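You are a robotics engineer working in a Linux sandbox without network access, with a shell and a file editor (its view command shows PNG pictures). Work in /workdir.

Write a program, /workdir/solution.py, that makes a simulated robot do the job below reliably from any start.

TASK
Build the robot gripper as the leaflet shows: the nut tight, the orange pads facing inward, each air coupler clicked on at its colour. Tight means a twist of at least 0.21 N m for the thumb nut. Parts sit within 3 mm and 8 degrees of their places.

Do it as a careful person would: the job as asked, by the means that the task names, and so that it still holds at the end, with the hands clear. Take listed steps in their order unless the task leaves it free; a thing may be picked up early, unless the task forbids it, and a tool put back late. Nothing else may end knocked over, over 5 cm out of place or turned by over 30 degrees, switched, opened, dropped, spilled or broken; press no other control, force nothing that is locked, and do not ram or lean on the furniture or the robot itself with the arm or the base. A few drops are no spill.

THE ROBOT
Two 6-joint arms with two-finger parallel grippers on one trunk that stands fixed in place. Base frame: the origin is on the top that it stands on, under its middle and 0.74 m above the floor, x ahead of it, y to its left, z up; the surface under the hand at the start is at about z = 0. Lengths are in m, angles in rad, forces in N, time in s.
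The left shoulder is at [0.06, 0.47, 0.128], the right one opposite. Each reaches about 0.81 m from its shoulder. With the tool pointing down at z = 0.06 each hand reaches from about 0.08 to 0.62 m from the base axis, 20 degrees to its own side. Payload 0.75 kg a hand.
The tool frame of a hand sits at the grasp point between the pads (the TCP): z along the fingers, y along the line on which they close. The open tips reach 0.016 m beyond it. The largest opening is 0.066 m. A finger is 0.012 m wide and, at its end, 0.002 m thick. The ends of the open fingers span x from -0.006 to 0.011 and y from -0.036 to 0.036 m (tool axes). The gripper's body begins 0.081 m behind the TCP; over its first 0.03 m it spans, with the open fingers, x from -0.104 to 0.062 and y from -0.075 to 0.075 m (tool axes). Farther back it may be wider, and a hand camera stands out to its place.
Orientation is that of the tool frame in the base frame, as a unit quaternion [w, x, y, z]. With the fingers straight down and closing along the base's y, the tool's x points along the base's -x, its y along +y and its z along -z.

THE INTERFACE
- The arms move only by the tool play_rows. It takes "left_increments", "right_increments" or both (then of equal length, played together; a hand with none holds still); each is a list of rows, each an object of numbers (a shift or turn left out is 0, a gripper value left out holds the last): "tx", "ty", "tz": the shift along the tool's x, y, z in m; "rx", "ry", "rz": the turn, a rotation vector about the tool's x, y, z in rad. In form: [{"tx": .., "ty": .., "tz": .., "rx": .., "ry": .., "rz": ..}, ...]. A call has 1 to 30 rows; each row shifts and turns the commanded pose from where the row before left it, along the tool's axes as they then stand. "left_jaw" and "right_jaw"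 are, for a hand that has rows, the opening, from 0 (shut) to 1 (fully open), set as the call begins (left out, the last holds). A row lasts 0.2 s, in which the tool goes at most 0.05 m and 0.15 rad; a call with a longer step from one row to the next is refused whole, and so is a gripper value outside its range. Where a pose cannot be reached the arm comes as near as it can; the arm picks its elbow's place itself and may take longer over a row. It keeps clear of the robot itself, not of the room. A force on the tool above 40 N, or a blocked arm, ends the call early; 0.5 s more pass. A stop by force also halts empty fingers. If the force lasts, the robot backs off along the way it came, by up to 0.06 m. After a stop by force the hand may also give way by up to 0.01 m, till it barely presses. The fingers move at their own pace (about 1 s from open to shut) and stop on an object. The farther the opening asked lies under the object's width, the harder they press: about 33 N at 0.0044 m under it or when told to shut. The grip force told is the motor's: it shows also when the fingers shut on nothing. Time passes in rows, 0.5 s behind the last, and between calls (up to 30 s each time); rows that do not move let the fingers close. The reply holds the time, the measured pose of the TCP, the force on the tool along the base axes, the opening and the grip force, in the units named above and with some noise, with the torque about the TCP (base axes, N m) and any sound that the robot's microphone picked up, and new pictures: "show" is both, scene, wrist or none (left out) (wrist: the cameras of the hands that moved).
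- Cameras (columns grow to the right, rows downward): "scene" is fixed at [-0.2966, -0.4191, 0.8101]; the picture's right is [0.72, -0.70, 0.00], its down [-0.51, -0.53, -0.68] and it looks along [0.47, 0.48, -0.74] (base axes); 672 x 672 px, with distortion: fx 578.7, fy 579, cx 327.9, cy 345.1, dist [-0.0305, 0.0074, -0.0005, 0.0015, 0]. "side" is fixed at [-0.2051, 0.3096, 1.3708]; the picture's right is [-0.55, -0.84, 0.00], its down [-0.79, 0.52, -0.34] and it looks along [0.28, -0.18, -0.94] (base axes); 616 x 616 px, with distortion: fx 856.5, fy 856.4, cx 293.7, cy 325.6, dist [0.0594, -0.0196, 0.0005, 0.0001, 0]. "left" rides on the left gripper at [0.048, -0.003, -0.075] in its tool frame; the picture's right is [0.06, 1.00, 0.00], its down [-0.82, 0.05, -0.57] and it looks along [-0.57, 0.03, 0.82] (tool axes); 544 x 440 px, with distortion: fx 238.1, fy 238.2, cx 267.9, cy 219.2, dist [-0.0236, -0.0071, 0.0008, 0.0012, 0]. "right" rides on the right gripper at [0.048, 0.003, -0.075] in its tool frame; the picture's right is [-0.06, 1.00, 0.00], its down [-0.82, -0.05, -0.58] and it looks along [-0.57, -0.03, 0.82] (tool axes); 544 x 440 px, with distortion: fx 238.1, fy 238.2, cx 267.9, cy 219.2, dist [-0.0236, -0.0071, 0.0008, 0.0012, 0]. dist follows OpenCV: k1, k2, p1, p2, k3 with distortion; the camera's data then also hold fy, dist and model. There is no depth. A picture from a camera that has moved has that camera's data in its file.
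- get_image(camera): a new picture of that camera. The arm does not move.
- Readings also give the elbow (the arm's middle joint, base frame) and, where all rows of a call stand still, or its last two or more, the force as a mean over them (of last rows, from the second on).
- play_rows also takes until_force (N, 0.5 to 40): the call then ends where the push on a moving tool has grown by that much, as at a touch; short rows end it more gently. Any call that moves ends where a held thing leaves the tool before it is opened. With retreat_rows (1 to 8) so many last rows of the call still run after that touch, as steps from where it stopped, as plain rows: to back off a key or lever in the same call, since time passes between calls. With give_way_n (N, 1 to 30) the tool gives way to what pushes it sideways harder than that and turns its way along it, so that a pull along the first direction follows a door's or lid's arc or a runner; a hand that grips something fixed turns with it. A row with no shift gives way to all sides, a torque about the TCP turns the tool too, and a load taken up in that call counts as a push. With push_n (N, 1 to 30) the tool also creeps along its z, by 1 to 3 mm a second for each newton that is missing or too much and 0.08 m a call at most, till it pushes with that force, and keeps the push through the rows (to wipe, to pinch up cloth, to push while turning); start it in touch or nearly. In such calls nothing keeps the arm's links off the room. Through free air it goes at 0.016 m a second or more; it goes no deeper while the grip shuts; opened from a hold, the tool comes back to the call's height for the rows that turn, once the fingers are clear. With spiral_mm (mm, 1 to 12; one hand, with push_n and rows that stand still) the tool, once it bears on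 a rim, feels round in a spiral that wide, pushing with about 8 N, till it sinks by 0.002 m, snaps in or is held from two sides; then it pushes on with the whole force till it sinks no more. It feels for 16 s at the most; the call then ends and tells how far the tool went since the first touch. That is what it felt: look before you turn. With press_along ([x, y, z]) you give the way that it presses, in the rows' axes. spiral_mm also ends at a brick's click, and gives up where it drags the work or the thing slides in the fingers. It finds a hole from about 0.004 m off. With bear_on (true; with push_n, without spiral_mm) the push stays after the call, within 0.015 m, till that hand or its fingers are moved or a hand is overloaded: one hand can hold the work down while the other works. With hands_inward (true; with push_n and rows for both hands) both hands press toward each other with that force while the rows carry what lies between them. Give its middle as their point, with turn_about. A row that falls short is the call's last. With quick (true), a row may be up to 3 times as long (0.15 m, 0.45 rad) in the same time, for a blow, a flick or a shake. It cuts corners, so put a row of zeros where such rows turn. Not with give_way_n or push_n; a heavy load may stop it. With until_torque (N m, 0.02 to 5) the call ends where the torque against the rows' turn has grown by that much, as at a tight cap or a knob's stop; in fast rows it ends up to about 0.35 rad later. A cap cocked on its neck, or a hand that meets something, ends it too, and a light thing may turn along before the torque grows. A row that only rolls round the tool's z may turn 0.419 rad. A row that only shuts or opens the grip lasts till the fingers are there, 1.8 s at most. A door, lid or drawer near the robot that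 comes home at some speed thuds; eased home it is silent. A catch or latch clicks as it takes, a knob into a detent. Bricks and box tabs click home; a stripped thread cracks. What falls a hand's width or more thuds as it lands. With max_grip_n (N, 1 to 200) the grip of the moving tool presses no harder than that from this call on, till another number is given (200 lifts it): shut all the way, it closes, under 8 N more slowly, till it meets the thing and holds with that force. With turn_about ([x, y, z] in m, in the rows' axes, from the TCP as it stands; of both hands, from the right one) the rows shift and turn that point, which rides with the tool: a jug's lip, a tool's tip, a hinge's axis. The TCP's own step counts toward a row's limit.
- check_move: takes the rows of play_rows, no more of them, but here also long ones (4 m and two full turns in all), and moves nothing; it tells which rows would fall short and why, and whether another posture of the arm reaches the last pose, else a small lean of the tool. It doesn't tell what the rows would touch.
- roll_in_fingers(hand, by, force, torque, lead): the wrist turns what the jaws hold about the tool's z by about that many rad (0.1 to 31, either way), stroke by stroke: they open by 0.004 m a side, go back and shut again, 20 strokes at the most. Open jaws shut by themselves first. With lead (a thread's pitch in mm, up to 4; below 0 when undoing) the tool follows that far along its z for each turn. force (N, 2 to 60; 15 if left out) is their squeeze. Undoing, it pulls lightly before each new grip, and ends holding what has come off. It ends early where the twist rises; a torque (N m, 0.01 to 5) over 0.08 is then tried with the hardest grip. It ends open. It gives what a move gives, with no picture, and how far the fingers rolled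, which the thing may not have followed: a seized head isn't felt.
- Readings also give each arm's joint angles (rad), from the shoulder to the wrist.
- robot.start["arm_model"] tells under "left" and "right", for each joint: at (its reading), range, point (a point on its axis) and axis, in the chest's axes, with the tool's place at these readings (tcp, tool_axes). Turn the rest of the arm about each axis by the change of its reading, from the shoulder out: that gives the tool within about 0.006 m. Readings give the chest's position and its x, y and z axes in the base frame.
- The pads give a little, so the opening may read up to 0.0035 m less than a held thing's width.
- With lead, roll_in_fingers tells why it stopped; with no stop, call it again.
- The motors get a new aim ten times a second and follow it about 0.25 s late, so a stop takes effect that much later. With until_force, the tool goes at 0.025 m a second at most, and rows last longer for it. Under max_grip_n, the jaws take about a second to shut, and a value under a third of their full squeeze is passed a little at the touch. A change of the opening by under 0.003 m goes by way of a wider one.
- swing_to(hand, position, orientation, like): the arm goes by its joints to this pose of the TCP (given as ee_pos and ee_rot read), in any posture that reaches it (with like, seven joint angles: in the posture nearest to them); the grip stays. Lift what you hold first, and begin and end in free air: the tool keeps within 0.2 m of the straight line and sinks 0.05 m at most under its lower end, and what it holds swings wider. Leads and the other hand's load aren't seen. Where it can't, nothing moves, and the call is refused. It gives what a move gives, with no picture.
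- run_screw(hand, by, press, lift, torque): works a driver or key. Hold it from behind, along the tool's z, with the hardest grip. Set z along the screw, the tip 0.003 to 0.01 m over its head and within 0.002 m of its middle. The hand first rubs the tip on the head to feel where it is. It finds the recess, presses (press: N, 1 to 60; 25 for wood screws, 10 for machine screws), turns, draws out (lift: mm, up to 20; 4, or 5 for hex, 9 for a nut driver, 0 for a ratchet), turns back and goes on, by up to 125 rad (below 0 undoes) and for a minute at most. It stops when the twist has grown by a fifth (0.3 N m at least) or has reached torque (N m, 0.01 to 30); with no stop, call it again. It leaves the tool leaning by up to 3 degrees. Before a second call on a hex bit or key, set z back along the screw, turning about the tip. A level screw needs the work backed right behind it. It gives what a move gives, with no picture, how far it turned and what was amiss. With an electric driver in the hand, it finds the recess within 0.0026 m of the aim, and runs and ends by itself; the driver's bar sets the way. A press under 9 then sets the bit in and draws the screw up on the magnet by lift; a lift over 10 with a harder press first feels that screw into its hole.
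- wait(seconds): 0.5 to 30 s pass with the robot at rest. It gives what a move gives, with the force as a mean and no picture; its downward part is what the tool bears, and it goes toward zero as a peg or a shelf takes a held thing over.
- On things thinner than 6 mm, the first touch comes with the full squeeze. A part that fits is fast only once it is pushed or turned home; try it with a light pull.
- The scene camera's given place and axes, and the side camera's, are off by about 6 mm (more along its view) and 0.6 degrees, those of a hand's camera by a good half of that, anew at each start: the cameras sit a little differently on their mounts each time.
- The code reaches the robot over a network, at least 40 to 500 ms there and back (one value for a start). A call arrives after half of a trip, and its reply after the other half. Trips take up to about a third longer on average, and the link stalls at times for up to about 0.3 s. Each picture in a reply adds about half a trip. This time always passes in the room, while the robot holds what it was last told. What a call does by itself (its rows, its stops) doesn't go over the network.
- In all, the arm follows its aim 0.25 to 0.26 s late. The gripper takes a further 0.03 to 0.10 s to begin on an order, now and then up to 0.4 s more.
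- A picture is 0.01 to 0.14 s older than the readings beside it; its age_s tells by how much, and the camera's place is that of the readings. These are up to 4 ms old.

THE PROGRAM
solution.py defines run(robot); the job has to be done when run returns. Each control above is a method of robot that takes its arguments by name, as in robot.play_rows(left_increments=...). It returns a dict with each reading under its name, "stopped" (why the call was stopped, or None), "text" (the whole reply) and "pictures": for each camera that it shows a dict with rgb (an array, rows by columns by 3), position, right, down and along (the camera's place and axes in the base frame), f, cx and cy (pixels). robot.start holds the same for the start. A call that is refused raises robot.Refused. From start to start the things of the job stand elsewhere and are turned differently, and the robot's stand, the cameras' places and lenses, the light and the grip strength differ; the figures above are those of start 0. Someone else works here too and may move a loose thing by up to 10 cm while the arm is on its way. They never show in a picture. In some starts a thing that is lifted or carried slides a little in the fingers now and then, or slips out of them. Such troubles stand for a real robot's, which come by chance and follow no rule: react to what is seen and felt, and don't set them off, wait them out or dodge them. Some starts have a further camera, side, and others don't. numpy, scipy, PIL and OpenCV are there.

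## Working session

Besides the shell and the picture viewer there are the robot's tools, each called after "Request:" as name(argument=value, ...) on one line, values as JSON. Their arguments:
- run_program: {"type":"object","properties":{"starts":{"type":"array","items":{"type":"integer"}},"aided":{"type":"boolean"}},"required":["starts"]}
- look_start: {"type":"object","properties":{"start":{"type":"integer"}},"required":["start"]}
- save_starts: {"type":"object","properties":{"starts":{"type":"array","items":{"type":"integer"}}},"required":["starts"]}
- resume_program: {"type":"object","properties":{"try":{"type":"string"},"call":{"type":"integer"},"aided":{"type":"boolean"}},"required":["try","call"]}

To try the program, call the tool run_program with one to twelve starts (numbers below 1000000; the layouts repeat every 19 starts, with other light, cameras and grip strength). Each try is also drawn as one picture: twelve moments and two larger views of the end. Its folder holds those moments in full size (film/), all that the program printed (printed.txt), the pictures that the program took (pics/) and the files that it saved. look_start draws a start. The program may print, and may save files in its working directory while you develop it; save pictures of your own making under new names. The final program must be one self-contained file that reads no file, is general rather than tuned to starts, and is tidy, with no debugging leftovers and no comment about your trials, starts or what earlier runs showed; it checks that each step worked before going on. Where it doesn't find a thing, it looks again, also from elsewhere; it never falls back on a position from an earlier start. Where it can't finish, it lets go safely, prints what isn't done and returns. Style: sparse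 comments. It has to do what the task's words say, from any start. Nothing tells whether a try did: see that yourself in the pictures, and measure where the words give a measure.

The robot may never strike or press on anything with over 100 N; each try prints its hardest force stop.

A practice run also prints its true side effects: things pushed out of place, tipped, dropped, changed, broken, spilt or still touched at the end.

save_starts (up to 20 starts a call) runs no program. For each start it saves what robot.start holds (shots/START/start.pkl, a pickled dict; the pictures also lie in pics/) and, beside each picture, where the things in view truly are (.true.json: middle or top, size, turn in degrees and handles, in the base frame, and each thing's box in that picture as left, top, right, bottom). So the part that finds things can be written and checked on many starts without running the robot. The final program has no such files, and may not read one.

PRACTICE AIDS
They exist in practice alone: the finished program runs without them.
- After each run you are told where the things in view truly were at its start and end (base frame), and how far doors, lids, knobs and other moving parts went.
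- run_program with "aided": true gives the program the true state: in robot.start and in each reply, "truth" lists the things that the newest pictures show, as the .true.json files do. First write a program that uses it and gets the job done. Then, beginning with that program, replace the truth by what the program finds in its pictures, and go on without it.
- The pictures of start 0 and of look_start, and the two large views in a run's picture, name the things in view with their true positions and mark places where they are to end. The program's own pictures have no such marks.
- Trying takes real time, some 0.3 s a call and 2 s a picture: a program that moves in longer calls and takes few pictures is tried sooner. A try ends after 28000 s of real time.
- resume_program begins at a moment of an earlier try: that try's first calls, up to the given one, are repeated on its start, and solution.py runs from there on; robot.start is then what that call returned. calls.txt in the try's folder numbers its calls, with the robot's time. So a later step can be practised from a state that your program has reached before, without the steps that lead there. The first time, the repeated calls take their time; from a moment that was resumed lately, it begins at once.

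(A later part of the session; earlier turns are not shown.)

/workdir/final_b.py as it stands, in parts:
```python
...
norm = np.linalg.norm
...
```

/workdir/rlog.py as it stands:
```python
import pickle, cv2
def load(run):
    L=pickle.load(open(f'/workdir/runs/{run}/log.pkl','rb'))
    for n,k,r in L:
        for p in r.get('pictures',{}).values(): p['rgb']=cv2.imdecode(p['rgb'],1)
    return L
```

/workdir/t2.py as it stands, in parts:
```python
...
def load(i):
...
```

```bash
cd /workdir; ls runs/024_start65 runs/024_start65/pics | head -20; ls runs/024_start65/pics | wc -l; sed -n '1,400p' runs/024_start65/calls.txt | cut -c1-150 | sed -n '95,260p'
```

```text
runs/024_start65:
calls.txt
film
film.png
pics
printed.txt
solution.py

runs/024_start65/pics:
000_left.json
000_left.png
000_right.json
000_right.png
000_scene.json
000_scene.png
000_side.json
000_side.png
006_left.json
006_left.png
008_left.json
1080
95 160.5 s play_rows
96 161.4 s swing_to
97 163.3 s swing_to
98 165.9 s swing_to
99 166.7 s play_rows
100 169.4 s play_rows
101 170.7 s play_rows
102 171.7 s play_rows
103 172.9 s play_rows
104 174.3 s play_rows
105 175.5 s swing_to
106 177.7 s swing_to
107 178.5 s play_rows
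108 181.3 s play_rows
109 182.3 s play_rows
110 183.4 s play_rows
111 184.4 s play_rows
112 185.4 s play_rows
113 186.4 s play_rows
114 187.4 s play_rows
115 188.4 s play_rows
116 189.3 s play_rows
117 190.3 s play_rows
118 191.3 s play_rows
119 192.3 s play_rows
120 193.3 s play_rows
121 194.3 s play_rows
122 196.1 s play_rows
123 197.5 s play_rows
124 198.6 s play_rows
125 199.7 s play_rows
126 200.7 s play_rows
127 202.4 s play_rows
128 203.4 s play_rows
129 221.2 s play_rows
130 222.0 s swing_to
131 223.0 s play_rows
132 224.3 s play_rows
133 225.9 s play_rows
134 226.7 s play_rows
135 228.4 s play_rows
136 229.3 s swing_to
137 231.0 s swing_to
138 231.8 s play_rows
139 234.6 s play_rows
140 236.0 s play_rows
141 237.0 s play_rows
142 238.0 s play_rows
143 239.0 s play_rows
144 240.0 s play_rows
145 240.9 s play_rows
146 242.4 s play_rows
147 243.5 s swing_to
148 244.9 s swing_to
149 245.7 s play_rows
150 247.6 s play_rows
151 248.8 s play_rows
152 249.9 s play_rows
153 250.9 s play_rows
154 251.9 s play_rows
155 252.9 s play_rows
156 253.9 s play_rows
157 254.9 s play_rows
158 255.9 s play_rows
159 256.9 s play_rows
160 257.9 s play_rows
161 258.8 s play_rows
162 259.8 s play_rows
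163 260.8 s play_rows
164 262.6 s play_rows
165 264.2 s play_rows
166 265.2 s play_rows
167 282.6 s play_rows
168 283.4 s swing_to
169 284.8 s play_rows
170 285.8 s play_rows
171 286.7 s play_rows
172 288.5 s play_rows
173 289.7 s play_rows
174 291.2 s play_rows
175 292.2 s play_rows
176 293.2 s play_rows
177 294.2 s play_rows
178 295.2 s play_rows
179 296.2 s play_rows
180 298.0 s play_rows
181 299.2 s play_rows
182 300.5 s play_rows
183 301.6 s play_rows
184 302.6 s play_rows
185 304.8 s swing_to
186 305.6 s play_rows
187 307.0 s swing_to
188 307.8 s play_rows
189 309.1 s swing_to
190 309.9 s play_rows
191 311.2 s swing_to
192 311.9 s play_rows
193 313.3 s swing_to
194 314.1 s play_rows
195 315.6 s swing_to
196 316.4 s play_rows
197 317.7 s swing_to
198 318.5 s play_rows
199 319.7 s swing_to
200 320.5 s play_rows
201 321.6 s play_rows
202 322.9 s swing_to
203 324.8 s swing_to
204 325.6 s play_rows
205 327.1 s swing_to
206 327.9 s play_rows
207 329.1 s swing_to
208 329.9 s play_rows
209 331.2 s swing_to
210 332.0 s play_rows
211 333.4 s swing_to
212 334.1 s play_rows
213 335.6 s swing_to
214 336.4 s play_rows
215 337.7 s swing_to
216 338.7 s play_rows
217 340.0 s swing_to
218 340.7 s play_rows
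219 372.1 s swing_to
220 374.2 s swing_to
221 375.0 s play_rows
222 377.9 s swing_to
223 378.7 s play_rows
224 380.7 s swing_to
225 381.5 s play_rows
226 383.0 s swing_to
227 383.8 s play_rows
228 387.6 s swing_to
229 388.4 s play_rows
230 390.4 s swing_to
231 391.2 s play_rows
232 393.8 s swing_to
233 395.8 s swing_to
234 396.6 s play_rows
235 399.3 s swing_to
236 400.0 s play_rows
237 402.0 s swing_to
238 402.8 s play_rows
239 404.8 s swing_to
240 405.6 s play_rows
241 409.1 s swing_to
242 409.9 s play_rows
243 411.9 s swing_to
244 412.6 s play_rows
245 443.5 s play_rows
246 445.3 s swing_to
247 446.1 s play_rows
248 447.6 s swing_to
249 448.4 s play_rows
250 449.6 s swing_to
251 450.4 s play_rows
252 451.7 s swing_to
253 452.5 s play_rows
254 453.9 s swing_to
255 454.6 s play_rows
256 456.1 s swing_to
257 456.9 s play_rows
258 458.2 s swing_to
259 459.0 s play_rows
260 460.3 s swing_to
```

View /workdir/runs/024_start65/film.png

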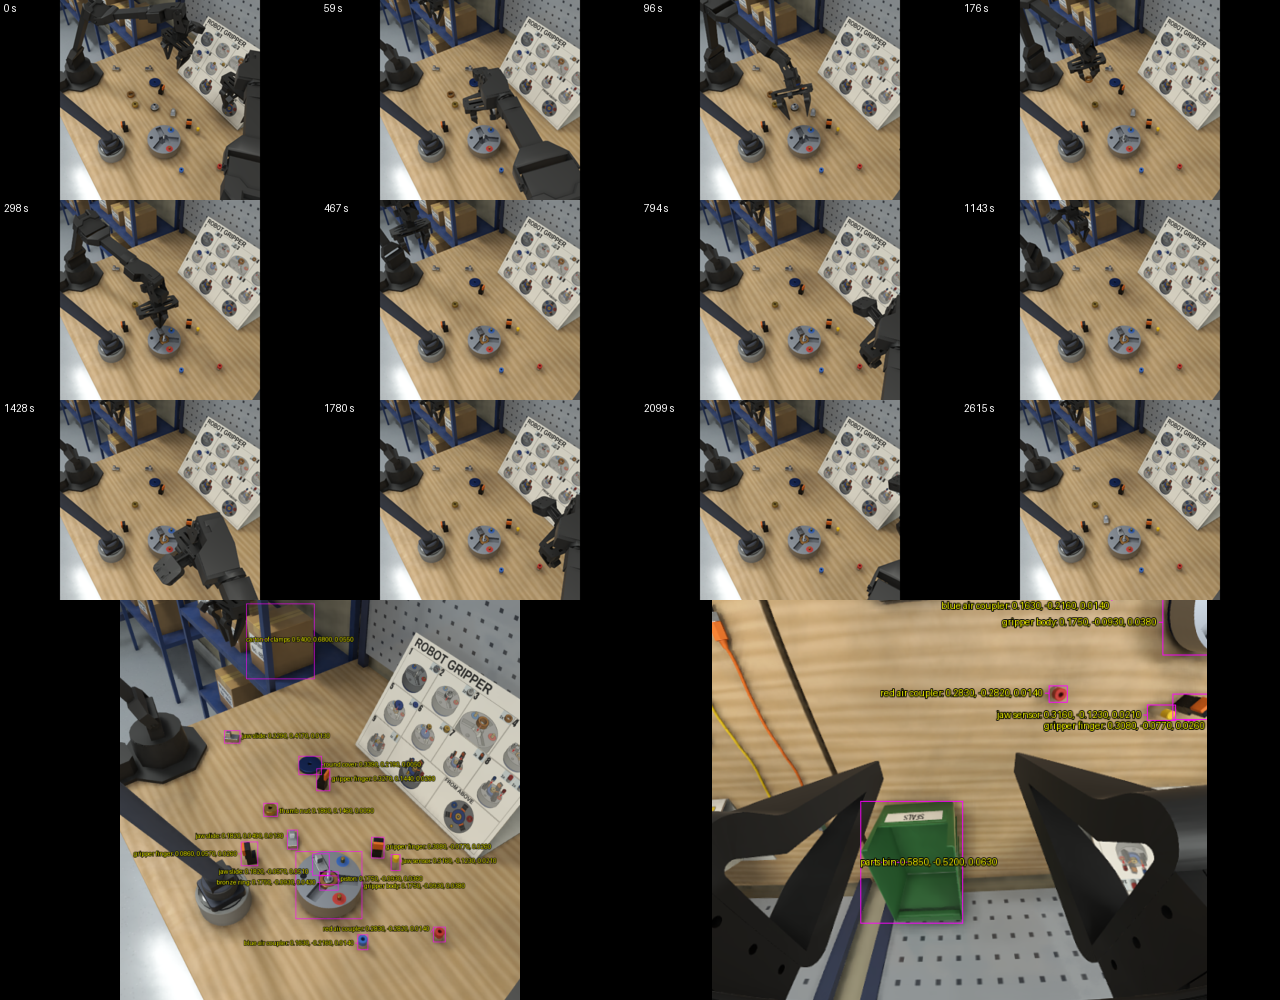

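```bash
cd /workdir && ls runs/024_start65/pics | grep png | awk -F_ '$1>=160 && $1<=200' | tr '\n' ' '; python3 - <<'E'
import json,glob
print(json.load(open(sorted(glob.glob('runs/024_start65/pics/17*_left.json'))[0])))
E
sed -n '/^def find_perched/,/^def /p' lib_perch.py; grep -n "def seat_under" -A16 lib_plan.py; grep -n "def doubt" -A8 lib_plan.py; grep -n "def lacks" -A8 lib_plan.py;  grep -n "def missing" -A10 lib_plan.py
```

```text
163_left.png 164_left.png 171_left.png 172_left.png 175_left.png 176_left.png 178_left.png {'position': [0.2693, -0.0212, 0.1062], 'right': [-0.7837, 0.6194, -0.0456], 'down': [0.4864, 0.6577, 0.5752], 'along': [0.3862, 0.4286, -0.8168], 'f': 238.1, 'cx': 267.9, 'cy': 219.2, 'fy': 238.2, 'dist': [-0.0236, -0.0071, 0.0008, 0.0012, 0], 'model': 'radial', 'age_s': 0.096}
def find_perched(views, kind, solids, seats, centre, radius):
    """Searches for a part that lies anyhow on or against others, by varying the best of many random poses."""
    def cells(P):
        return tuple(np.moveaxis(np.clip((P - centre)[..., :2] / 2 + 100.5, 0, 199).astype(int), -1, 0))

    def sunk(R, p):
        P = kind.shape.skin[::len(kind.shape.skin) // 150] @ R.transpose(0, 2, 1) + p[:, None]
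        seated = (norm(p[:, None, :2] - seats[:, :2, 3], axis=2) < 3).any(1) & (R[:, 2, 2] > .98)
        return np.where(seated, kind.seats[0][2, 3] - p[:, 2], (heights[cells(P)] - P[..., 2]).max(1))

    random, heights, n, seats = np.random.default_rng(0), np.zeros((200, 200)), 32000, np.reshape(seats, (-1, 4, 4))
    evidence = [Evidence(view, solids, kind.shape) for view in views]
    P = np.concatenate([carry(T, solid.skin) for T, solid in solids])
    np.maximum.at(heights, cells(P), P[:, 2])
    rests = random.choice([T[:3, :3] for T in kind.rests + kind.rests[:1] * len(kind.rests)], n // 2)
    R = np.r_[Rotation.from_rotvec(np.outer(random.uniform(-np.pi, np.pi, n // 2), UP)).as_matrix() @ rests,
              Rotation.from_quat(random.normal(size=(n // 2, 4))).as_matrix()]
    spots = radius * np.sqrt(random.uniform(size=n)) * np.exp(2j * np.pi * random.uniform(size=n))
    p = centre + np.c_[spots.real, spots.imag, np.zeros(n)] - R @ kind.middle
    p[:, 2] += sunk(R, p)
    R, p = np.r_[R, seats[:, :3, :3]], np.r_[p, seats[:, :3, 3]]
    for blur, spread, count in np.geomspace((4, 5, 500), (1, .5, 4), 24):
        depth, middles = sunk(R, p), p + R @ kind.middle
        score = np.mean([one.score(R, p, blur) for one in evidence], 0)
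        score -= norm((middles - centre)[:, :2], axis=1) > radius
        score -= .01 * np.clip(depth - 2, 0, 15) + .02 * np.maximum(0, -depth - 3)
        order = np.argsort(-score)
        keys = np.c_[middles / 12, R[:, :, 2] * 1.2, R[:, :, 0] * 1.2 * (not kind.round)][order].round()
        best = order[np.sort(np.unique(keys, axis=0, return_index=True)[1])[:int(count)]]
        found = Part(kind, pose(p[best[0]], R[best[0]]), score[best[0]], perched=True)
        parents = np.repeat(best, 4000 // len(best))
        sizes = (spread * random.uniform(size=len(parents)) * (np.diff(parents, prepend=-1) == 0))[:, None]
        R = Rotation.from_rotvec(random.normal(size=(len(parents), 3)) * sizes * .06).as_matrix() @ R[parents]
        p = middles[parents] + random.normal(size=(len(parents), 3)) * sizes - R @ kind.middle
    return found


def find_strays(views, kind, scene):
36:    def seat_under(self, part):
37-        """The empty seat that a loose part has dropped into, if any."""
38-        for seat in self.missing(part.kind):
39-            T = inv(self.body @ seat) @ part.T
40-            if (norm(T[:2, 3]) < 3.5 and part.T[2, 3] < part.kind.gate - 3 and T[2, 2] > .98
41-                    and (part.kind.round or T[0, 0] > .95)):
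42-                return seat
43-        return None
44-
45-    def lacks(self, kind):
46-        return sum(part.kind is kind for part in self.loose) < len(self.missing(kind))
47-
48-    def doubt(self, part):
49-        """What is held against a sighting where things have gone wrong before."""
50-        return .1 * sum(norm(T[:2, 3] - part.middle[:2]) < 45 for T in self.mishaps)
51-
52-    def gaps(self, T, opening, but=None, load=None):
48:    def doubt(self, part):
49-        """What is held against a sighting where things have gone wrong before."""
50-        return .1 * sum(norm(T[:2, 3] - part.middle[:2]) < 45 for T in self.mishaps)
51-
52-    def gaps(self, T, opening, but=None, load=None):
53-        """The clearance of the fingers with their load, and that of the rest of the hand."""
54-        fingers, housing = hand_points(opening)
55-        if load is not None:
56-            fingers = np.r_[fingers, load]
45:    def lacks(self, kind):
46-        return sum(part.kind is kind for part in self.loose) < len(self.missing(kind))
47-
48-    def doubt(self, part):
49-        """What is held against a sighting where things have gone wrong before."""
50-        return .1 * sum(norm(T[:2, 3] - part.middle[:2]) < 45 for T in self.mishaps)
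51-
52-    def gaps(self, T, opening, but=None, load=None):
53-        """The clearance of the fingers with their load, and that of the rest of the hand."""
31:    def missing(self, kind):
32-        """The kind's empty seats, in the body's frame."""
33-        taken = [part.T[:2, 3] for part in self.fitted if part.kind is kind]
34-        return [seat for seat in kind.seats if all(norm(p - seat[:2, 3]) > 10 for p in taken)]
35-
36-    def seat_under(self, part):
37-        """The empty seat that a loose part has dropped into, if any."""
38-        for seat in self.missing(part.kind):
39-            T = inv(self.body @ seat) @ part.T
40-            if (norm(T[:2, 3]) < 3.5 and part.T[2, 3] < part.kind.gate - 3 and T[2, 2] > .98
41-                    and (part.kind.round or T[0, 0] > .95)):
```

```bash
cd /workdir && awk '{printf "%s:%s:%s ", $1,$2,substr($4,1,1)} NR%12==0{print ""}' runs/024_start65/calls.txt | sed -n '98,108p' | cut -c1-220; ls; ls runs/024_start59/pics | grep png | awk -F_ '$1>=90 && $1<=200' | tr '\n' ' '
```

```text
1165:2374.5:p 1166:2375.8:s 1167:2376.6:p 1168:2377.9:s 1169:2378.7:p 1170:2380.2:s 1171:2381.0:p 1172:2382.3:s 1173:2383.1:p 1174:2384.4:s 1175:2385.2:p 1176:2416.0:p 
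1177:2418.7:s 1178:2419.5:p 1179:2421.0:s 1180:2421.8:p 1181:2423.0:s 1182:2423.8:p 1183:2425.1:s 1184:2425.9:p 1185:2427.2:s 1186:2428.0:p 1187:2429.5:s 1188:2430.3:p 
1189:2431.6:s 1190:2432.4:p 1191:2433.7:s 1192:2434.4:p 1193:2435.3:p 1194:2436.9:s 1195:2438.9:s 1196:2439.7:p 1197:2441.2:s 1198:2442.0:p 1199:2443.2:s 1200:2444.0:p 
1201:2445.3:s 1202:2446.1:p 1203:2447.4:s 1204:2448.2:p 1205:2449.7:s 1206:2450.5:p 1207:2451.8:s 1208:2452.6:p 1209:2453.9:s 1210:2454.7:p 1211:2485.9:p 1212:2487.6:s 
1213:2489.3:s 1214:2490.1:p 1215:2493.1:p 1216:2494.6:p 1217:2495.6:p 1218:2496.5:p 1219:2497.5:p 1220:2498.5:p 1221:2500.0:p 1222:2501.2:s 1223:2504.5:s 1224:2505.3:p 
1225:2508.1:p 1226:2509.6:p 1227:2510.8:p 1228:2511.8:p 1229:2512.7:p 1230:2513.7:p 1231:2514.7:p 1232:2515.7:p 1233:2516.7:p 1234:2517.7:p 1235:2518.7:p 1236:2519.7:p 
1237:2520.7:p 1238:2521.7:p 1239:2523.4:p 1240:2524.6:p 1241:2525.9:p 1242:2527.1:p 1243:2528.1:p 1244:2529.1:p 1245:2530.1:p 1246:2531.1:p 1247:2532.1:p 1248:2533.1:p 
1249:2534.0:p 1250:2535.0:p 1251:2536.0:p 1252:2537.0:p 1253:2538.0:p 1254:2539.8:p 1255:2540.8:p 1256:2558.0:p 1257:2558.8:s 1258:2560.0:p 1259:2561.4:p 1260:2562.5:p 
1261:2563.5:p 1262:2564.5:p 1263:2565.5:p 1264:2566.5:p 1265:2567.5:p 1266:2568.5:p 1267:2569.5:p 1268:2570.4:p 1269:2571.4:p 1270:2572.4:p 1271:2573.4:p 1272:2575.2:p 
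1273:2576.2:p 1274:2593.4:p 1275:2594.2:s 1276:2595.6:p 1277:2596.5:p 1278:2598.1:p 1279:2599.8:s 1280:2600.8:s 1281:2601.6:p 1282:2603.6:p 1283:2604.6:p 1284:2606.4:p 
1285:2607.4:p 1286:2608.4:p 1287:2609.8:p 1288:2611.8:p 1289:2615.2:s 
G.json
__pycache__
b.sh
cal1.pkl
cal1.py
cal2.pkl
cal2.py
cam.py
chk.py
cs1.py
dev.py
dif.py
ds1.py
e1.py
ed.py
fin.py
final_a.py
final_b.py
ft1.pkl
ft1.py
gd.py
gd1.py
gd2.py
gd3.py
gdA.pkl
gdB.pkl
geo1.py
geo2.pkl
geo2.py
hov_013.pkl
hyp_top.pkl
hyp_up.pkl
im0.pkl
im1.pkl
kin0.py
lib_arm.py
lib_cal.py
lib_dev.py
lib_geo.py
lib_job.py
lib_parts.py
lib_perch.py
lib_plan.py
lib_see.py
logw.py
mk.py
mont.py
mv1.py
o1.txt
o2.txt
old
old_parts.py
p1.py
p2.py
p3.py
p4.py
p5.py
p6.py
p7.py
p8.py
p9.py
perch.pkl
pg1.pkl
pg1.py
pg2.py
pg3.py
pics
plot.py
q1.py
q2.py
q3.py
q4.py
q5.py
q6.py
rep.sh
resume.json
rlog.py
rp.py
runs
sg1.pkl
sg1.py
shots
sl1.py
sl2.py
solution.py
start0
sv.py
sv2.py
sv3.py
sv3_010_start0.pkl
sv3_010_start7.pkl
sv4.py
sv5.py
t1.py
t2.py
t3.py
tables.pkl
tail.py
top.pkl
toppled.pkl
toppled0.pkl
u1.py
u10.py
u11.py
u12.py
u13.py
u14.py
u15.py
u2.py
u3.py
u4.py
u5.py
u6.py
u7.py
u8.py
u9.py
v
vis0.py
w1.py
w10.py
w11.py
w12.py
w13.py
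w13.sh
w14.py
w15.py
w16.py
w17.py
w18.py
w19.py
w2.py
w20.py
w21.py
w22.py
w23.py
w24.py
w25.py
w26.py
w27.py
w28.py
w3.py
w4.py
w5.py
w6.py
w7.py
w8.py
w9.py
x1.pkl
x2.pkl
x_drop.py
x_drop2.py
x_look.py
x_nut.py
x_resume.py
092_right.png 093_right.png 097_right.png 098_right.png 099_right.png 118_right.png 124_left.png 125_left.png 130_left.png 131_left.png 134_left.png 135_left.png 137_left.png 144_left.png 149_left.png 150_left.png 154_left.png 155_left.png 158_left.png 159_left.png 160_left.png 166_left.png 167_left.png 178_left.png 186_left.png 190_right.png 191_right.png 196_right.png 197_right.png 200_right.png 
```

```bash
cd /workdir && python3 - <<'E'
import cv2,numpy as np,glob
def sheet(fs,out,cols=4):
    ims=[]
    for f in fs:
        im=cv2.imread(f)[40:300,130:410]; im=cv2.resize(im,None,fx=1.5,fy=1.5,interpolation=cv2.INTER_CUBIC)
        cv2.putText(im,f.split('/')[1][-2:]+' '+f.split('/')[-1],(4,18),0,.6,(0,255,255),2); ims.append(im)
    while len(ims)%cols: ims.append(ims[0]*0)
    cv2.imwrite(out,np.vstack([np.hstack(ims[i:i+cols]) for i in range(0,len(ims),cols)]))
d='runs/024_start65/pics/'
fs=[f for f in sorted(glob.glob(d+'*.png')) if 163<=int(f.split('/')[-1].split('_')[0])<=232]
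print([f.split('/')[-1] for f in fs])
sheet(fs[:7]+[f for f in fs if int(f.split('/')[-1].split('_')[0])>=221][:4]+['runs/024_start59/pics/200_right.png'],'v/f65.png')
E
cat dev.py | head -60; cat w28.py
```

```text
['163_left.png', '164_left.png', '171_left.png', '172_left.png', '175_left.png', '176_left.png', '178_left.png', '202_left.png', '212_left.png', '216_left.png', '218_left.png', '220_left.png', '222_left.png', '224_left.png', '227_left.png', '229_left.png', '231_left.png']
from lib_geo import *
import rlog
from mont import mont
np.set_printoptions(suppress=True,linewidth=200,precision=2)
USED=[0,1,3,4,5,6]
def q2R(q): return Rotation.from_quat([q[1],q[2],q[3],q[0]]).as_matrix()
def read_pose(r,h): return pose(np.array(r[h+'_ee_pos'])*1e3,q2R(r[h+'_ee_rot']))
def shots(run):
    L=rlog.load(run); S=L[0][2]; out=[]
    for i,(n,k,r) in enumerate(L):
        if n=='note':
            r=L[i+1][2]; h=k['hand']
            out.append(dict(tag=k['tag'],hand=h,T=k.get('T'),r=r,view=View(r['pictures'][h]),q=np.array(r[h+'_joint angles'])[USED],w=r[h+'_width']*1e3,tool=read_pose(r,h)))
    return S,out
def big(view,k): return cv2.resize(view.rgb[...,::-1],None,fx=k,fy=k,interpolation=cv2.INTER_CUBIC)
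def dots(im,uv,k,col=(0,255,0),r=12):
    for u,v in uv:
        if abs(u)<5000 and abs(v)<5000: cv2.circle(im,(int(((u+.5)*k-.5)*16),int(((v+.5)*k-.5)*16)),r,col,-1,cv2.LINE_AA,4)
def draw(view,T,shape,im,k,col=(0,255,0),blockers=()):
    dots(im,view.project(carry(T,visible(view,T,shape,blockers)[:,0])),k,col)
def crop(im,view,P,k,half=60):
    u,v=(view.project(np.array(P,float))*k).astype(int); h=int(half*k)
    u=np.clip(u,0,im.shape[1]); v=np.clip(v,0,im.shape[0])
    return cv2.copyMakeBorder(im,h,h,h,h,0)[v:v+2*h,u:u+2*h]
def true_pose(t):
    return flat(t['centre'][0]*1e3,t['centre'][1]*1e3,(t['yaw']-(90 if 'body' in t['name'] else 0))*DEG)
class Kin:
    def __init__(s,start,hand):
        m=start['arm_model'][hand]; C=pose(np.array(start['chest position'])*1e3,np.array(start['chest axes']).T)
        s.q0=np.array(m['at'])[USED]; s.ax=np.array(m['axis'])[USED]@C[:3,:3].T; s.ax/=norm(s.ax,axis=1,keepdims=True)
        s.pt=carry(C,np.array(m['point'])[USED]*1e3); s.lim=np.array(m['range'])[USED]
        s.T0=C@pose(np.array(m['tcp'])*1e3,Rotation.from_matrix(np.array(m['tool_axes']).T).as_matrix())
    def chain(s,q):
        T=np.eye(4); A=[];P=[]
        for a,p,d in zip(s.ax,s.pt,q-s.q0):
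            A.append(T[:3,:3]@a); P.append(carry(T,p)); R=rot(a*d); T=T@pose(p-R@p,R)
        return T@s.T0,np.array(A),np.array(P)
    def fk(s,q): return s.chain(q)[0]
    def jac(s,q):
        T,A,P=s.chain(q); return T,np.c_[np.cross(A,T[:3,3]-P),A].T
    def ik(s,T,q):
        q=np.array(q,float); W=np.r_[[1e-3]*3,1,1,1]
        for i in range(60):
            F,J=s.jac(q); e=W*np.r_[T[:3,3]-F[:3,3],rotvec(T[:3,:3]@F[:3,:3].T)]; J=J*W[:,None]
            if np.abs(e).max()<1e-6: break
            d=np.linalg.solve(J.T@J+1e-6*np.eye(6),J.T@e); q+=d*min(1,0.4/np.abs(d).max())
        return q
    def grav(s,q):
        T,A,P=s.chain(q); out=np.zeros(6)
        for n,c,m in ((2,P[2],0.6),(4,P[4],0.9),(6,carry(T,np.array([-10,0,-110.])),0.9)):
            out[:n]+=(np.cross(A[:n],c-P[:n])@-UP)*m*9.81e-3
        return out
from rp import *
import time
def tilt(T): return np.arccos(T[2,2].clip(-1,1))/DEG
for arg in sys.argv[1:]:
    run,name=arg.split(':')[:2]; nth=int((arg.split(':')+[0])[2]); R=Run(run); k=[q for q in ORDER if name in q.name][0]
    line=[n for n in R.notes if ' FITTED ' in n][nth]; f=int(line.split()[0]); s=max(int(n.split()[0]) for n in R.notes if ' SURVEY ' in n and int(n.split()[0])<f)
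    txt=line.split(' ',3)[3]; j=txt.rindex('] [[')+1; fitted,body=eval(txt[:j]),np.array(eval(txt[j:]))
    sc=Scene(R.arms); sc.body=body; sc.fitted=[Part(KINDS[a],np.array(T)) for a,T in fitted]
    idx=[i for i in range(s+1,f+1) if R.L[i][2].get('pictures')]; t0=time.process_time()
    p=find_perched([R.view(i) for i in idx],k,sc.solids(),[body@q for q in sc.missing(k)],body[:3,3],75)
    ts=[t for i in idx for t in R.L[i][2]['truth'] if t['name']==k.name]; t=min(ts,key=lambda t:norm(np.array(t['centre'])*1e3-p.middle),default=None)
    print(run,name,'%.2f t%d'%(p.score,tilt(p.T)),t and 'd%d t%d'%(norm(np.array(t['centre'])*1e3-p.middle),t['tilt']),'%ds'%(time.process_time()-t0),flush=True)
    if os.environ.get('PLAN'):
        print(p.middle.round(1),p.T[:3,2].round(2),t['centre']); R0=Run('020_start9'); sc.table=Table([R0.view(int(n.split()[0])) for n in [n for n in R0.notes if ' SURVEY ' in n][:16]]); sc.loose=[p]
        for planner in (plan_shift,plan_nudge):
            t0=time.process_time(); plan=planner(R.arms,sc,p); print(plan.cost,plan.grasp and (plan.grasp.lean/DEG,plan.grasp.width,getattr(plan.grasp,'shove',0)),time.process_time()-t0)
        from mont import mont
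        ims=[]
        for i in idx[2:]:
            v=R.view(i); im=cv2.resize(R.reply(i)['pictures'][R.side(i)]['rgb'][...,::-1].copy(),None,fx=3,fy=3); S=inv(v.T)@p.T
            for a,b in v.project(carry(S,visible(v,S,k.shape,[])[:,0]))*3+1: cv2.circle(im,(int(a),int(b)),1,(0,255,0),-1)
            u,w=(v.project(carry(inv(v.T),p.middle))*3).astype(int); ims.append(cv2.copyMakeBorder(im,110,110,110,110,0)[w:w+220,u:u+220])
        mont(ims,'v/a.png',5,1)
```

View /workdir/v/f65.png

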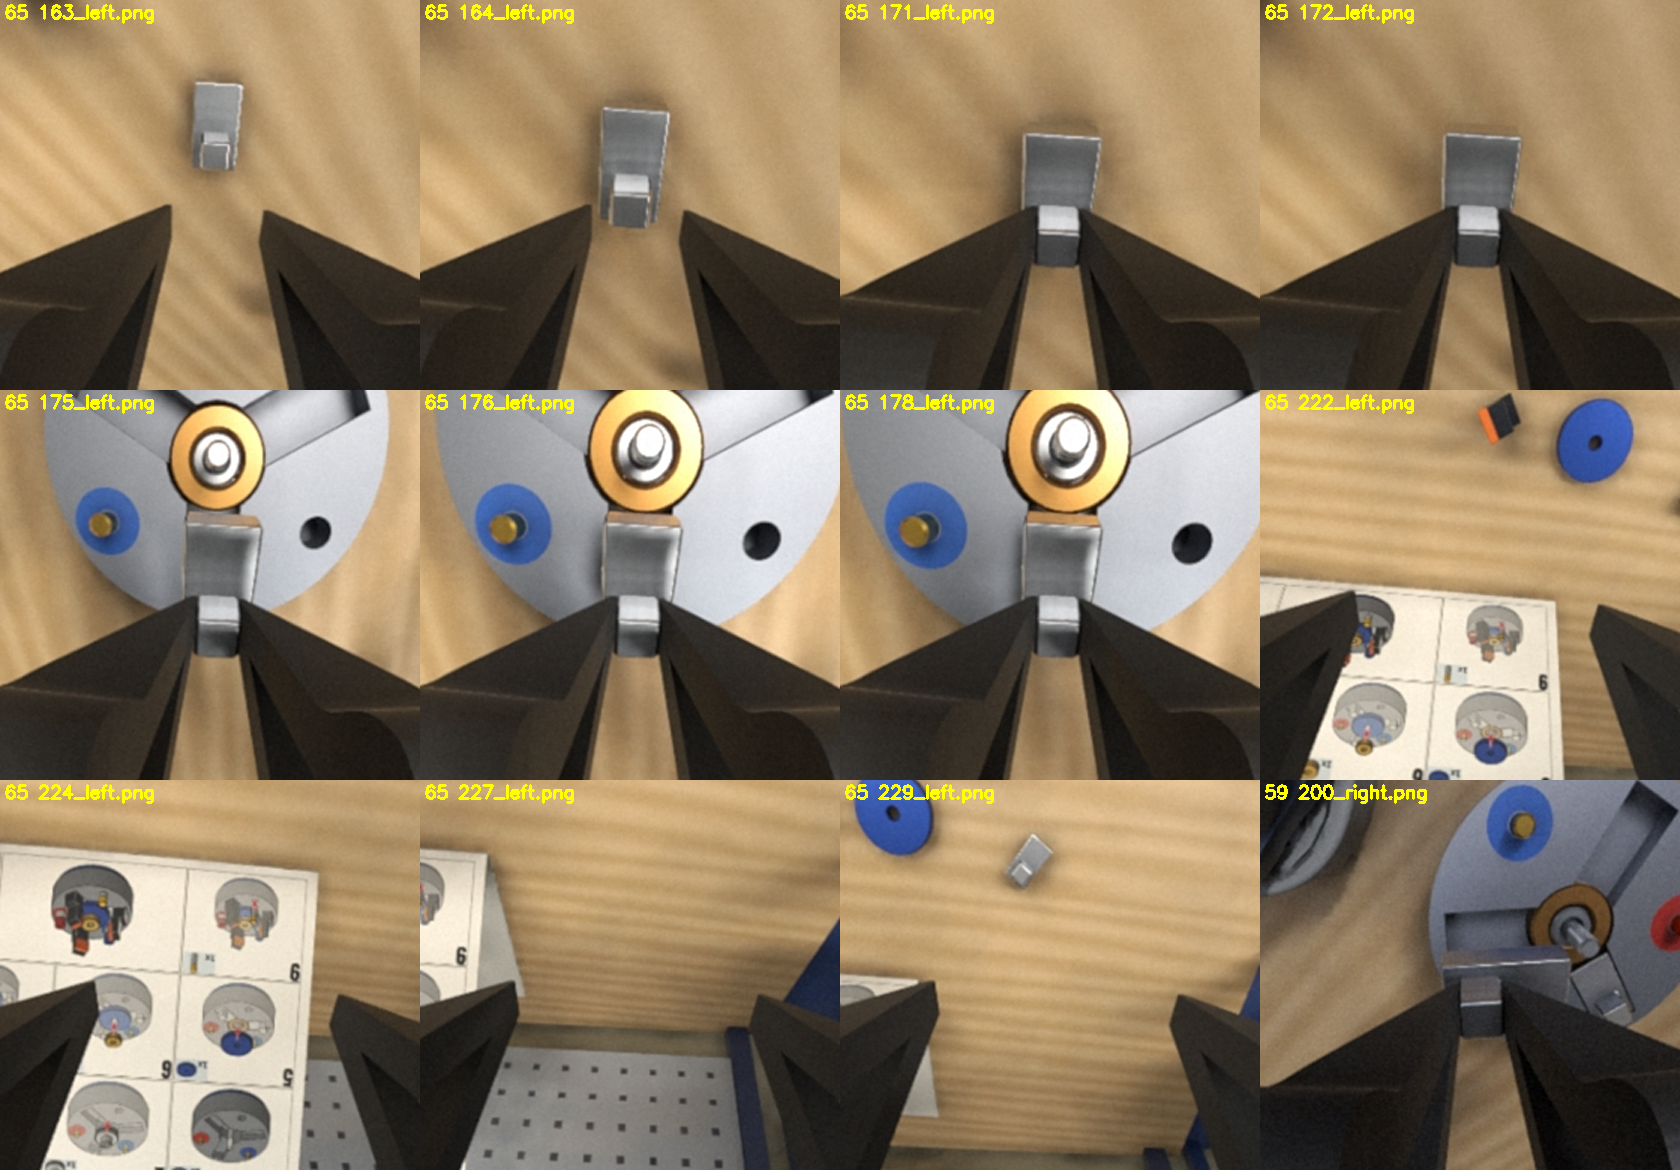

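```bash
cd /workdir && for s in 55 58 61 62 65; do echo $s $(stat -c %y runs/024_start$s/film.png | cut -c12-19); done; python3 - <<'E'
import glob,json
fs=sorted(glob.glob('runs/024_start65/pics/*.json'),key=lambda f:int(f.split('/')[-1].split('_')[0]))
for f in fs:
    n=int(f.split('/')[-1].split('_')[0])
    if 100<=n<=216:
        j=json.load(open(f)); print(f.split('/')[-1][:-5],[round(x*1e3) for x in j['position']],end=' | ')
print(); print(len(fs),fs[-1])
E
sed -n '/^class Load/,/^class /p' lib_job.py | head -50; sed -n '/    def dip/,/    def roll(/p' lib_arm.py; grep -n "def look" -A12 lib_arm.py; sed -n '/^class Evidence/,/^def /p' lib_perch.py
```

```text
55 00:00:00
58 00:00:00
61 00:00:00
62 00:00:00
65 00:00:00
114_right [152, -95, 161] | 120_left [190, 142, 164] | 121_left [190, 148, 103] | 124_left [190, 148, 86] | 125_left [191, 148, 107] | 129_left [121, -55, 193] | 130_left [119, -57, 148] | 131_left [120, -58, 141] | 147_left [121, -60, 147] | 148_left [118, -57, 144] | 159_left [120, -59, 153] | 163_left [272, -20, 173] | 164_left [270, -19, 122] | 171_left [269, -21, 106] | 172_left [269, -20, 125] | 175_left [174, -86, 202] | 176_left [175, -85, 178] | 178_left [175, -85, 169] | 202_left [177, -85, 177] | 212_left [177, -88, 175] | 216_left [73, 304, 316] | 
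540 runs/024_start65/pics/1351_left.json
class Load:
    """A part in the fingers. Its hold is its pose in the tool frame."""

    def __init__(self, grasp, T):
        self.grasp, self.arm, self.kind, self.width = grasp, grasp.arm, grasp.kind, grasp.arm.opening
        off = untwist(pose(-PAD) @ inv(self.arm.tool) @ T @ inv(grasp.hold) @ pose(PAD))
        self.hold = self.anchor = about(PAD, off * [1, 0, 1, 0, 1, 0]) @ grasp.hold
        self.first, self.best = None, 0.

    def held(self):
        return self.arm.opening > self.width - 4

    def sight(self, view, start, sigmas, reaches):
        into = inv(self.arm.mount)
        x, _, share = fit(view, lambda v: into @ about(PAD, v) @ self.anchor, self.kind.shape, start, prior(*sigmas),
                          reaches)
        return share, about(PAD, x) @ self.anchor

    def watch(self, view, jolted):
        """Follows the part if it has slid, and masks it out of the view."""
        def pixels(T):
            return view.project(carry(inv(self.arm.mount) @ T, self.kind.shape.corners[:, 0]))

        share, self.hold = self.sight(view, np.zeros(6), (1.2, .4, 1, .005, .012, .01), MEDIUM[1:])
        self.first = self.hold if self.first is None else self.first
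        self.best = max(self.best, share)
        moved = norm(pixels(self.hold) - pixels(self.first), axis=1).mean()
        note('  held', share, 'px', moved, true_hold(self), self.arm.opening)
        if jolted or moved > 1.5 or share < .75 * self.best:
            found, hold = max((self.sight(view, [0, 0, dz, 0, ry, 0], (1.5, .4, 2.5, .005, .08, .01), MEDIUM)
                               for dz, ry in ((0, 0), (3, 0), (0, .12), (0, -.12))), key=lambda found: found[0])
            note('  slid?', found, (untwist(pose(-PAD) @ hold @ inv(self.anchor) @ pose(PAD)) * [1, 1, 1, 57.3, 57.3, 57.3]))
            if found > share + .05:
                self.first = self.anchor = self.hold = hold
        show(view, inv(self.arm.mount) @ self.hold, self.kind.shape)
        view.cover(carry(inv(self.arm.mount) @ self.hold, self.kind.shape.skin))


class Job:
    def dip(self, point, depth):
        step = np.array([0, -depth / self.levers(point)[1][2, 1], 0, 0, 0, 0])
        self.glide([self.q + u * step for u in np.linspace(.2, 1, 5)], touching=True)

    def relax(self):
        self.glide([self.q], touching=True)

    def roll(self, angle, pace, **options):
248:    def look(self):
249-        if self.side not in self.reply.get('pictures', {}):
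250-            self.play([{}], show='wrist')
251-        return self.view(self.reply)
252-
253-    def view(self, reply):
254-        """The hand's picture in a reply, with its true pose and the fingers masked out."""
255-        view = View(reply['pictures'][self.side])
256-        view.T = self.fk(self.readings(reply) + self.offsets) @ self.mount
257-        outline = np.array([[8.7, 0, TIP], [8.7, 2.2, TIP], [17.6, 22, -30], [19, 70, -32], [-30, 90, -62],
258-                            [-31, 8, -64], [-16.4, 4.1, -25.5], [-1.7, 0, TIP]])
259-        for corners in both_fingers(outline, reply[self.side + '_width'] * 1e3):
260-            P = carry(inv(self.mount), corners)
class Evidence:
    """What a view shows of a part's colours and of edges that the assembly doesn't account for."""

    def __init__(self, view, solids, shape):
        self.view, self.shape, self.tints = view, shape, np.unique(shape.tints)
        explained, *alike = np.zeros((1 + len(self.tints),) + view.covered.shape, np.uint8)
        placed = [(inv(view.T) @ T, solid, -.12) for T, solid in solids]
        for T, solid, _ in placed:
            points = [visible(view, T, solid, placed)[:, 0]] + [solid.skin[solid.tints == c] for c in self.tints]
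            for mask, P in zip([explained] + alike, points):
                for u, v in view.project(carry(T, P)).round().astype(int):
                    cv2.circle(mask, (u, v), 3, 1, -1)
        g = sum((cv2.Sobel(layer, -1, 1, 0) + 1j * cv2.Sobel(layer, -1, 0, 1)) ** 2 for layer in cv2.split(view.img))
        g *= (1 - .8 * explained) * (view.covered == 0) / (np.abs(g) + 64 ** 2)
        self.edges = np.dstack([g.real, g.imag]).astype(np.float32)
        layers = [colours(view)[tint] for tint in self.tints]
        known = sum(layer * mask for layer, mask in zip(layers, alike))
        layers = [np.minimum(1.4 * layer + .6 * sum(layers) - 1, 1 - .7 * known) for layer in layers]
        self.colours = (np.dstack(layers + layers[:1]) * (view.covered == 0)[..., None]).astype(np.float32)

    def score(self, R, p, blur):
        """How well each of many poses agrees with it."""
        def pixels(P):
            return view.project(P.astype(np.float32) @ R.transpose(0, 2, 1) + p[:, None])

        view, shape, into = self.view, self.shape, inv(self.view.T)
        R, p = (into[:3, :3] @ R).astype(np.float32), carry(into, p).astype(np.float32)
        eye = -np.einsum('nij,ni->nj', R, p) / norm(p, axis=1, keepdims=True)
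        E = shape.corners[np.linspace(0, len(shape.corners) - 1, 90).astype(int)]
        uv = pixels(E[:, 0])
        along = np.exp(1j * np.angle((pixels(E[:, 0] + E[:, 1]) - uv) @ [1, 1j]))
        across = -(view.sample(uv, cv2.GaussianBlur(self.edges, (0, 0), blur)) @ [1, 1j] / along ** 2).real
        some = np.linspace(0, len(shape.skin) - 1, 90).astype(int)
        seen = view.sample(pixels(shape.skin[some]), cv2.GaussianBlur(self.colours, (0, 0), blur))
        seen = seen[:, np.arange(90), np.searchsorted(self.tints, shape.tints[some])]
        return ((1 + blur) * across * (eye @ shape.normals(E[:, 0]).T > -.6)
                + 4 * seen * np.maximum(eye @ shape.outward[some].T, 0)).mean(1)


def find_perched(views, kind, solids, seats, centre, radius):
```

```bash
cd /workdir && python3 - <<'E'
import cv2,numpy as np,glob,json
d='runs/024_start65/pics/'
fs=sorted(glob.glob(d+'*.png'),key=lambda f:int(f.split('/')[-1].split('_')[0]))
N=lambda f:int(f.split('/')[-1].split('_')[0])
near=[]
for f in fs:
    if 240<N(f)<330:
        j=json.load(open(f[:-3]+'json')); p=np.array(j['position'])
        if np.linalg.norm(p-[.175,-.093,.05])<.24: near.append(f)
print([N(f) for f in near])
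ims=[]
for f in [f for f in fs if N(f) in (131,147,148,178,202,212)]+near[:12:2]:
    im=cv2.imread(f)[40:300,130:410]; im=cv2.resize(im,None,fx=1.5,fy=1.5,interpolation=cv2.INTER_CUBIC)
    cv2.putText(im,f.split('/')[-1],(4,18),0,.6,(0,255,255),2); ims.append(im)
while len(ims)%4: ims.append(ims[0]*0)
cv2.imwrite('v/f65.png',np.vstack([np.hstack(ims[i:i+4]) for i in range(0,len(ims),4)]))
E
sed -n '/    def feel/,/    def [a-z]*(self/p' lib_arm.py | head -20; grep -n "SLIDE = " -A8 lib_parts.py
```

```text
[254, 256, 258, 260, 262, 264, 268, 270, 272, 274, 276, 278]
    def feel(self):
        """Presses down and feels round for the way in."""
        self.relax()
        self.play([{}] * 3, push_n=10, spiral_mm=3, press_along=(-self.tool[2, :3]).tolist())
        note('   felt', self.reply['text'].split('\n')[-1][-150:], self.reply['stopped'])
        self.synced = False

    def grip(self, opening, **options):
83:SLIDE = Kind('jaw slide', Shape([Box((-17.5, 17.5), (-9.45, 9.45), (0, 12.1), STEEL),
84-                                 Box((POST - 5.25, POST + 5.25), (-5.2, 5.2), (11, 25.7), STEEL)]),
85-             (POST, 0, 19.5), [11, 11], [around(36.5, a, TOP - 12) for a in (60, 180, 300)], TOP,
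86-             [(90, 0), (-90, 0), (106, 0), (-106, 0), (0, 90), (0, -90), (0, 110), (0, -145)])
87-COVER = Kind('round cover', Shape([Cylinder(27.8, (1.5, 9.7), BLUE), Cylinder(5.15, (-1, 9.7), 0)]),
88-             (0, 0, 7.5), [56], [flat(z=TOP)], STUD, [])
89-NUT = Kind('thumb nut', Shape([Cylinder(7.5, (0, 7), BRASS), Cylinder(13.35, (5.5, 8), BRASS),
90-                               Cylinder(14.5, (6.3, 17), BRASS, taper=1.15), Cylinder(4.95, (-1, 17), 0)]),
91-           (0, 0, 11.5), [28], [flat(z=TOP + 10)], STUD, [(0, 38), (0, 90), (0, 180)], short=7.5)
```

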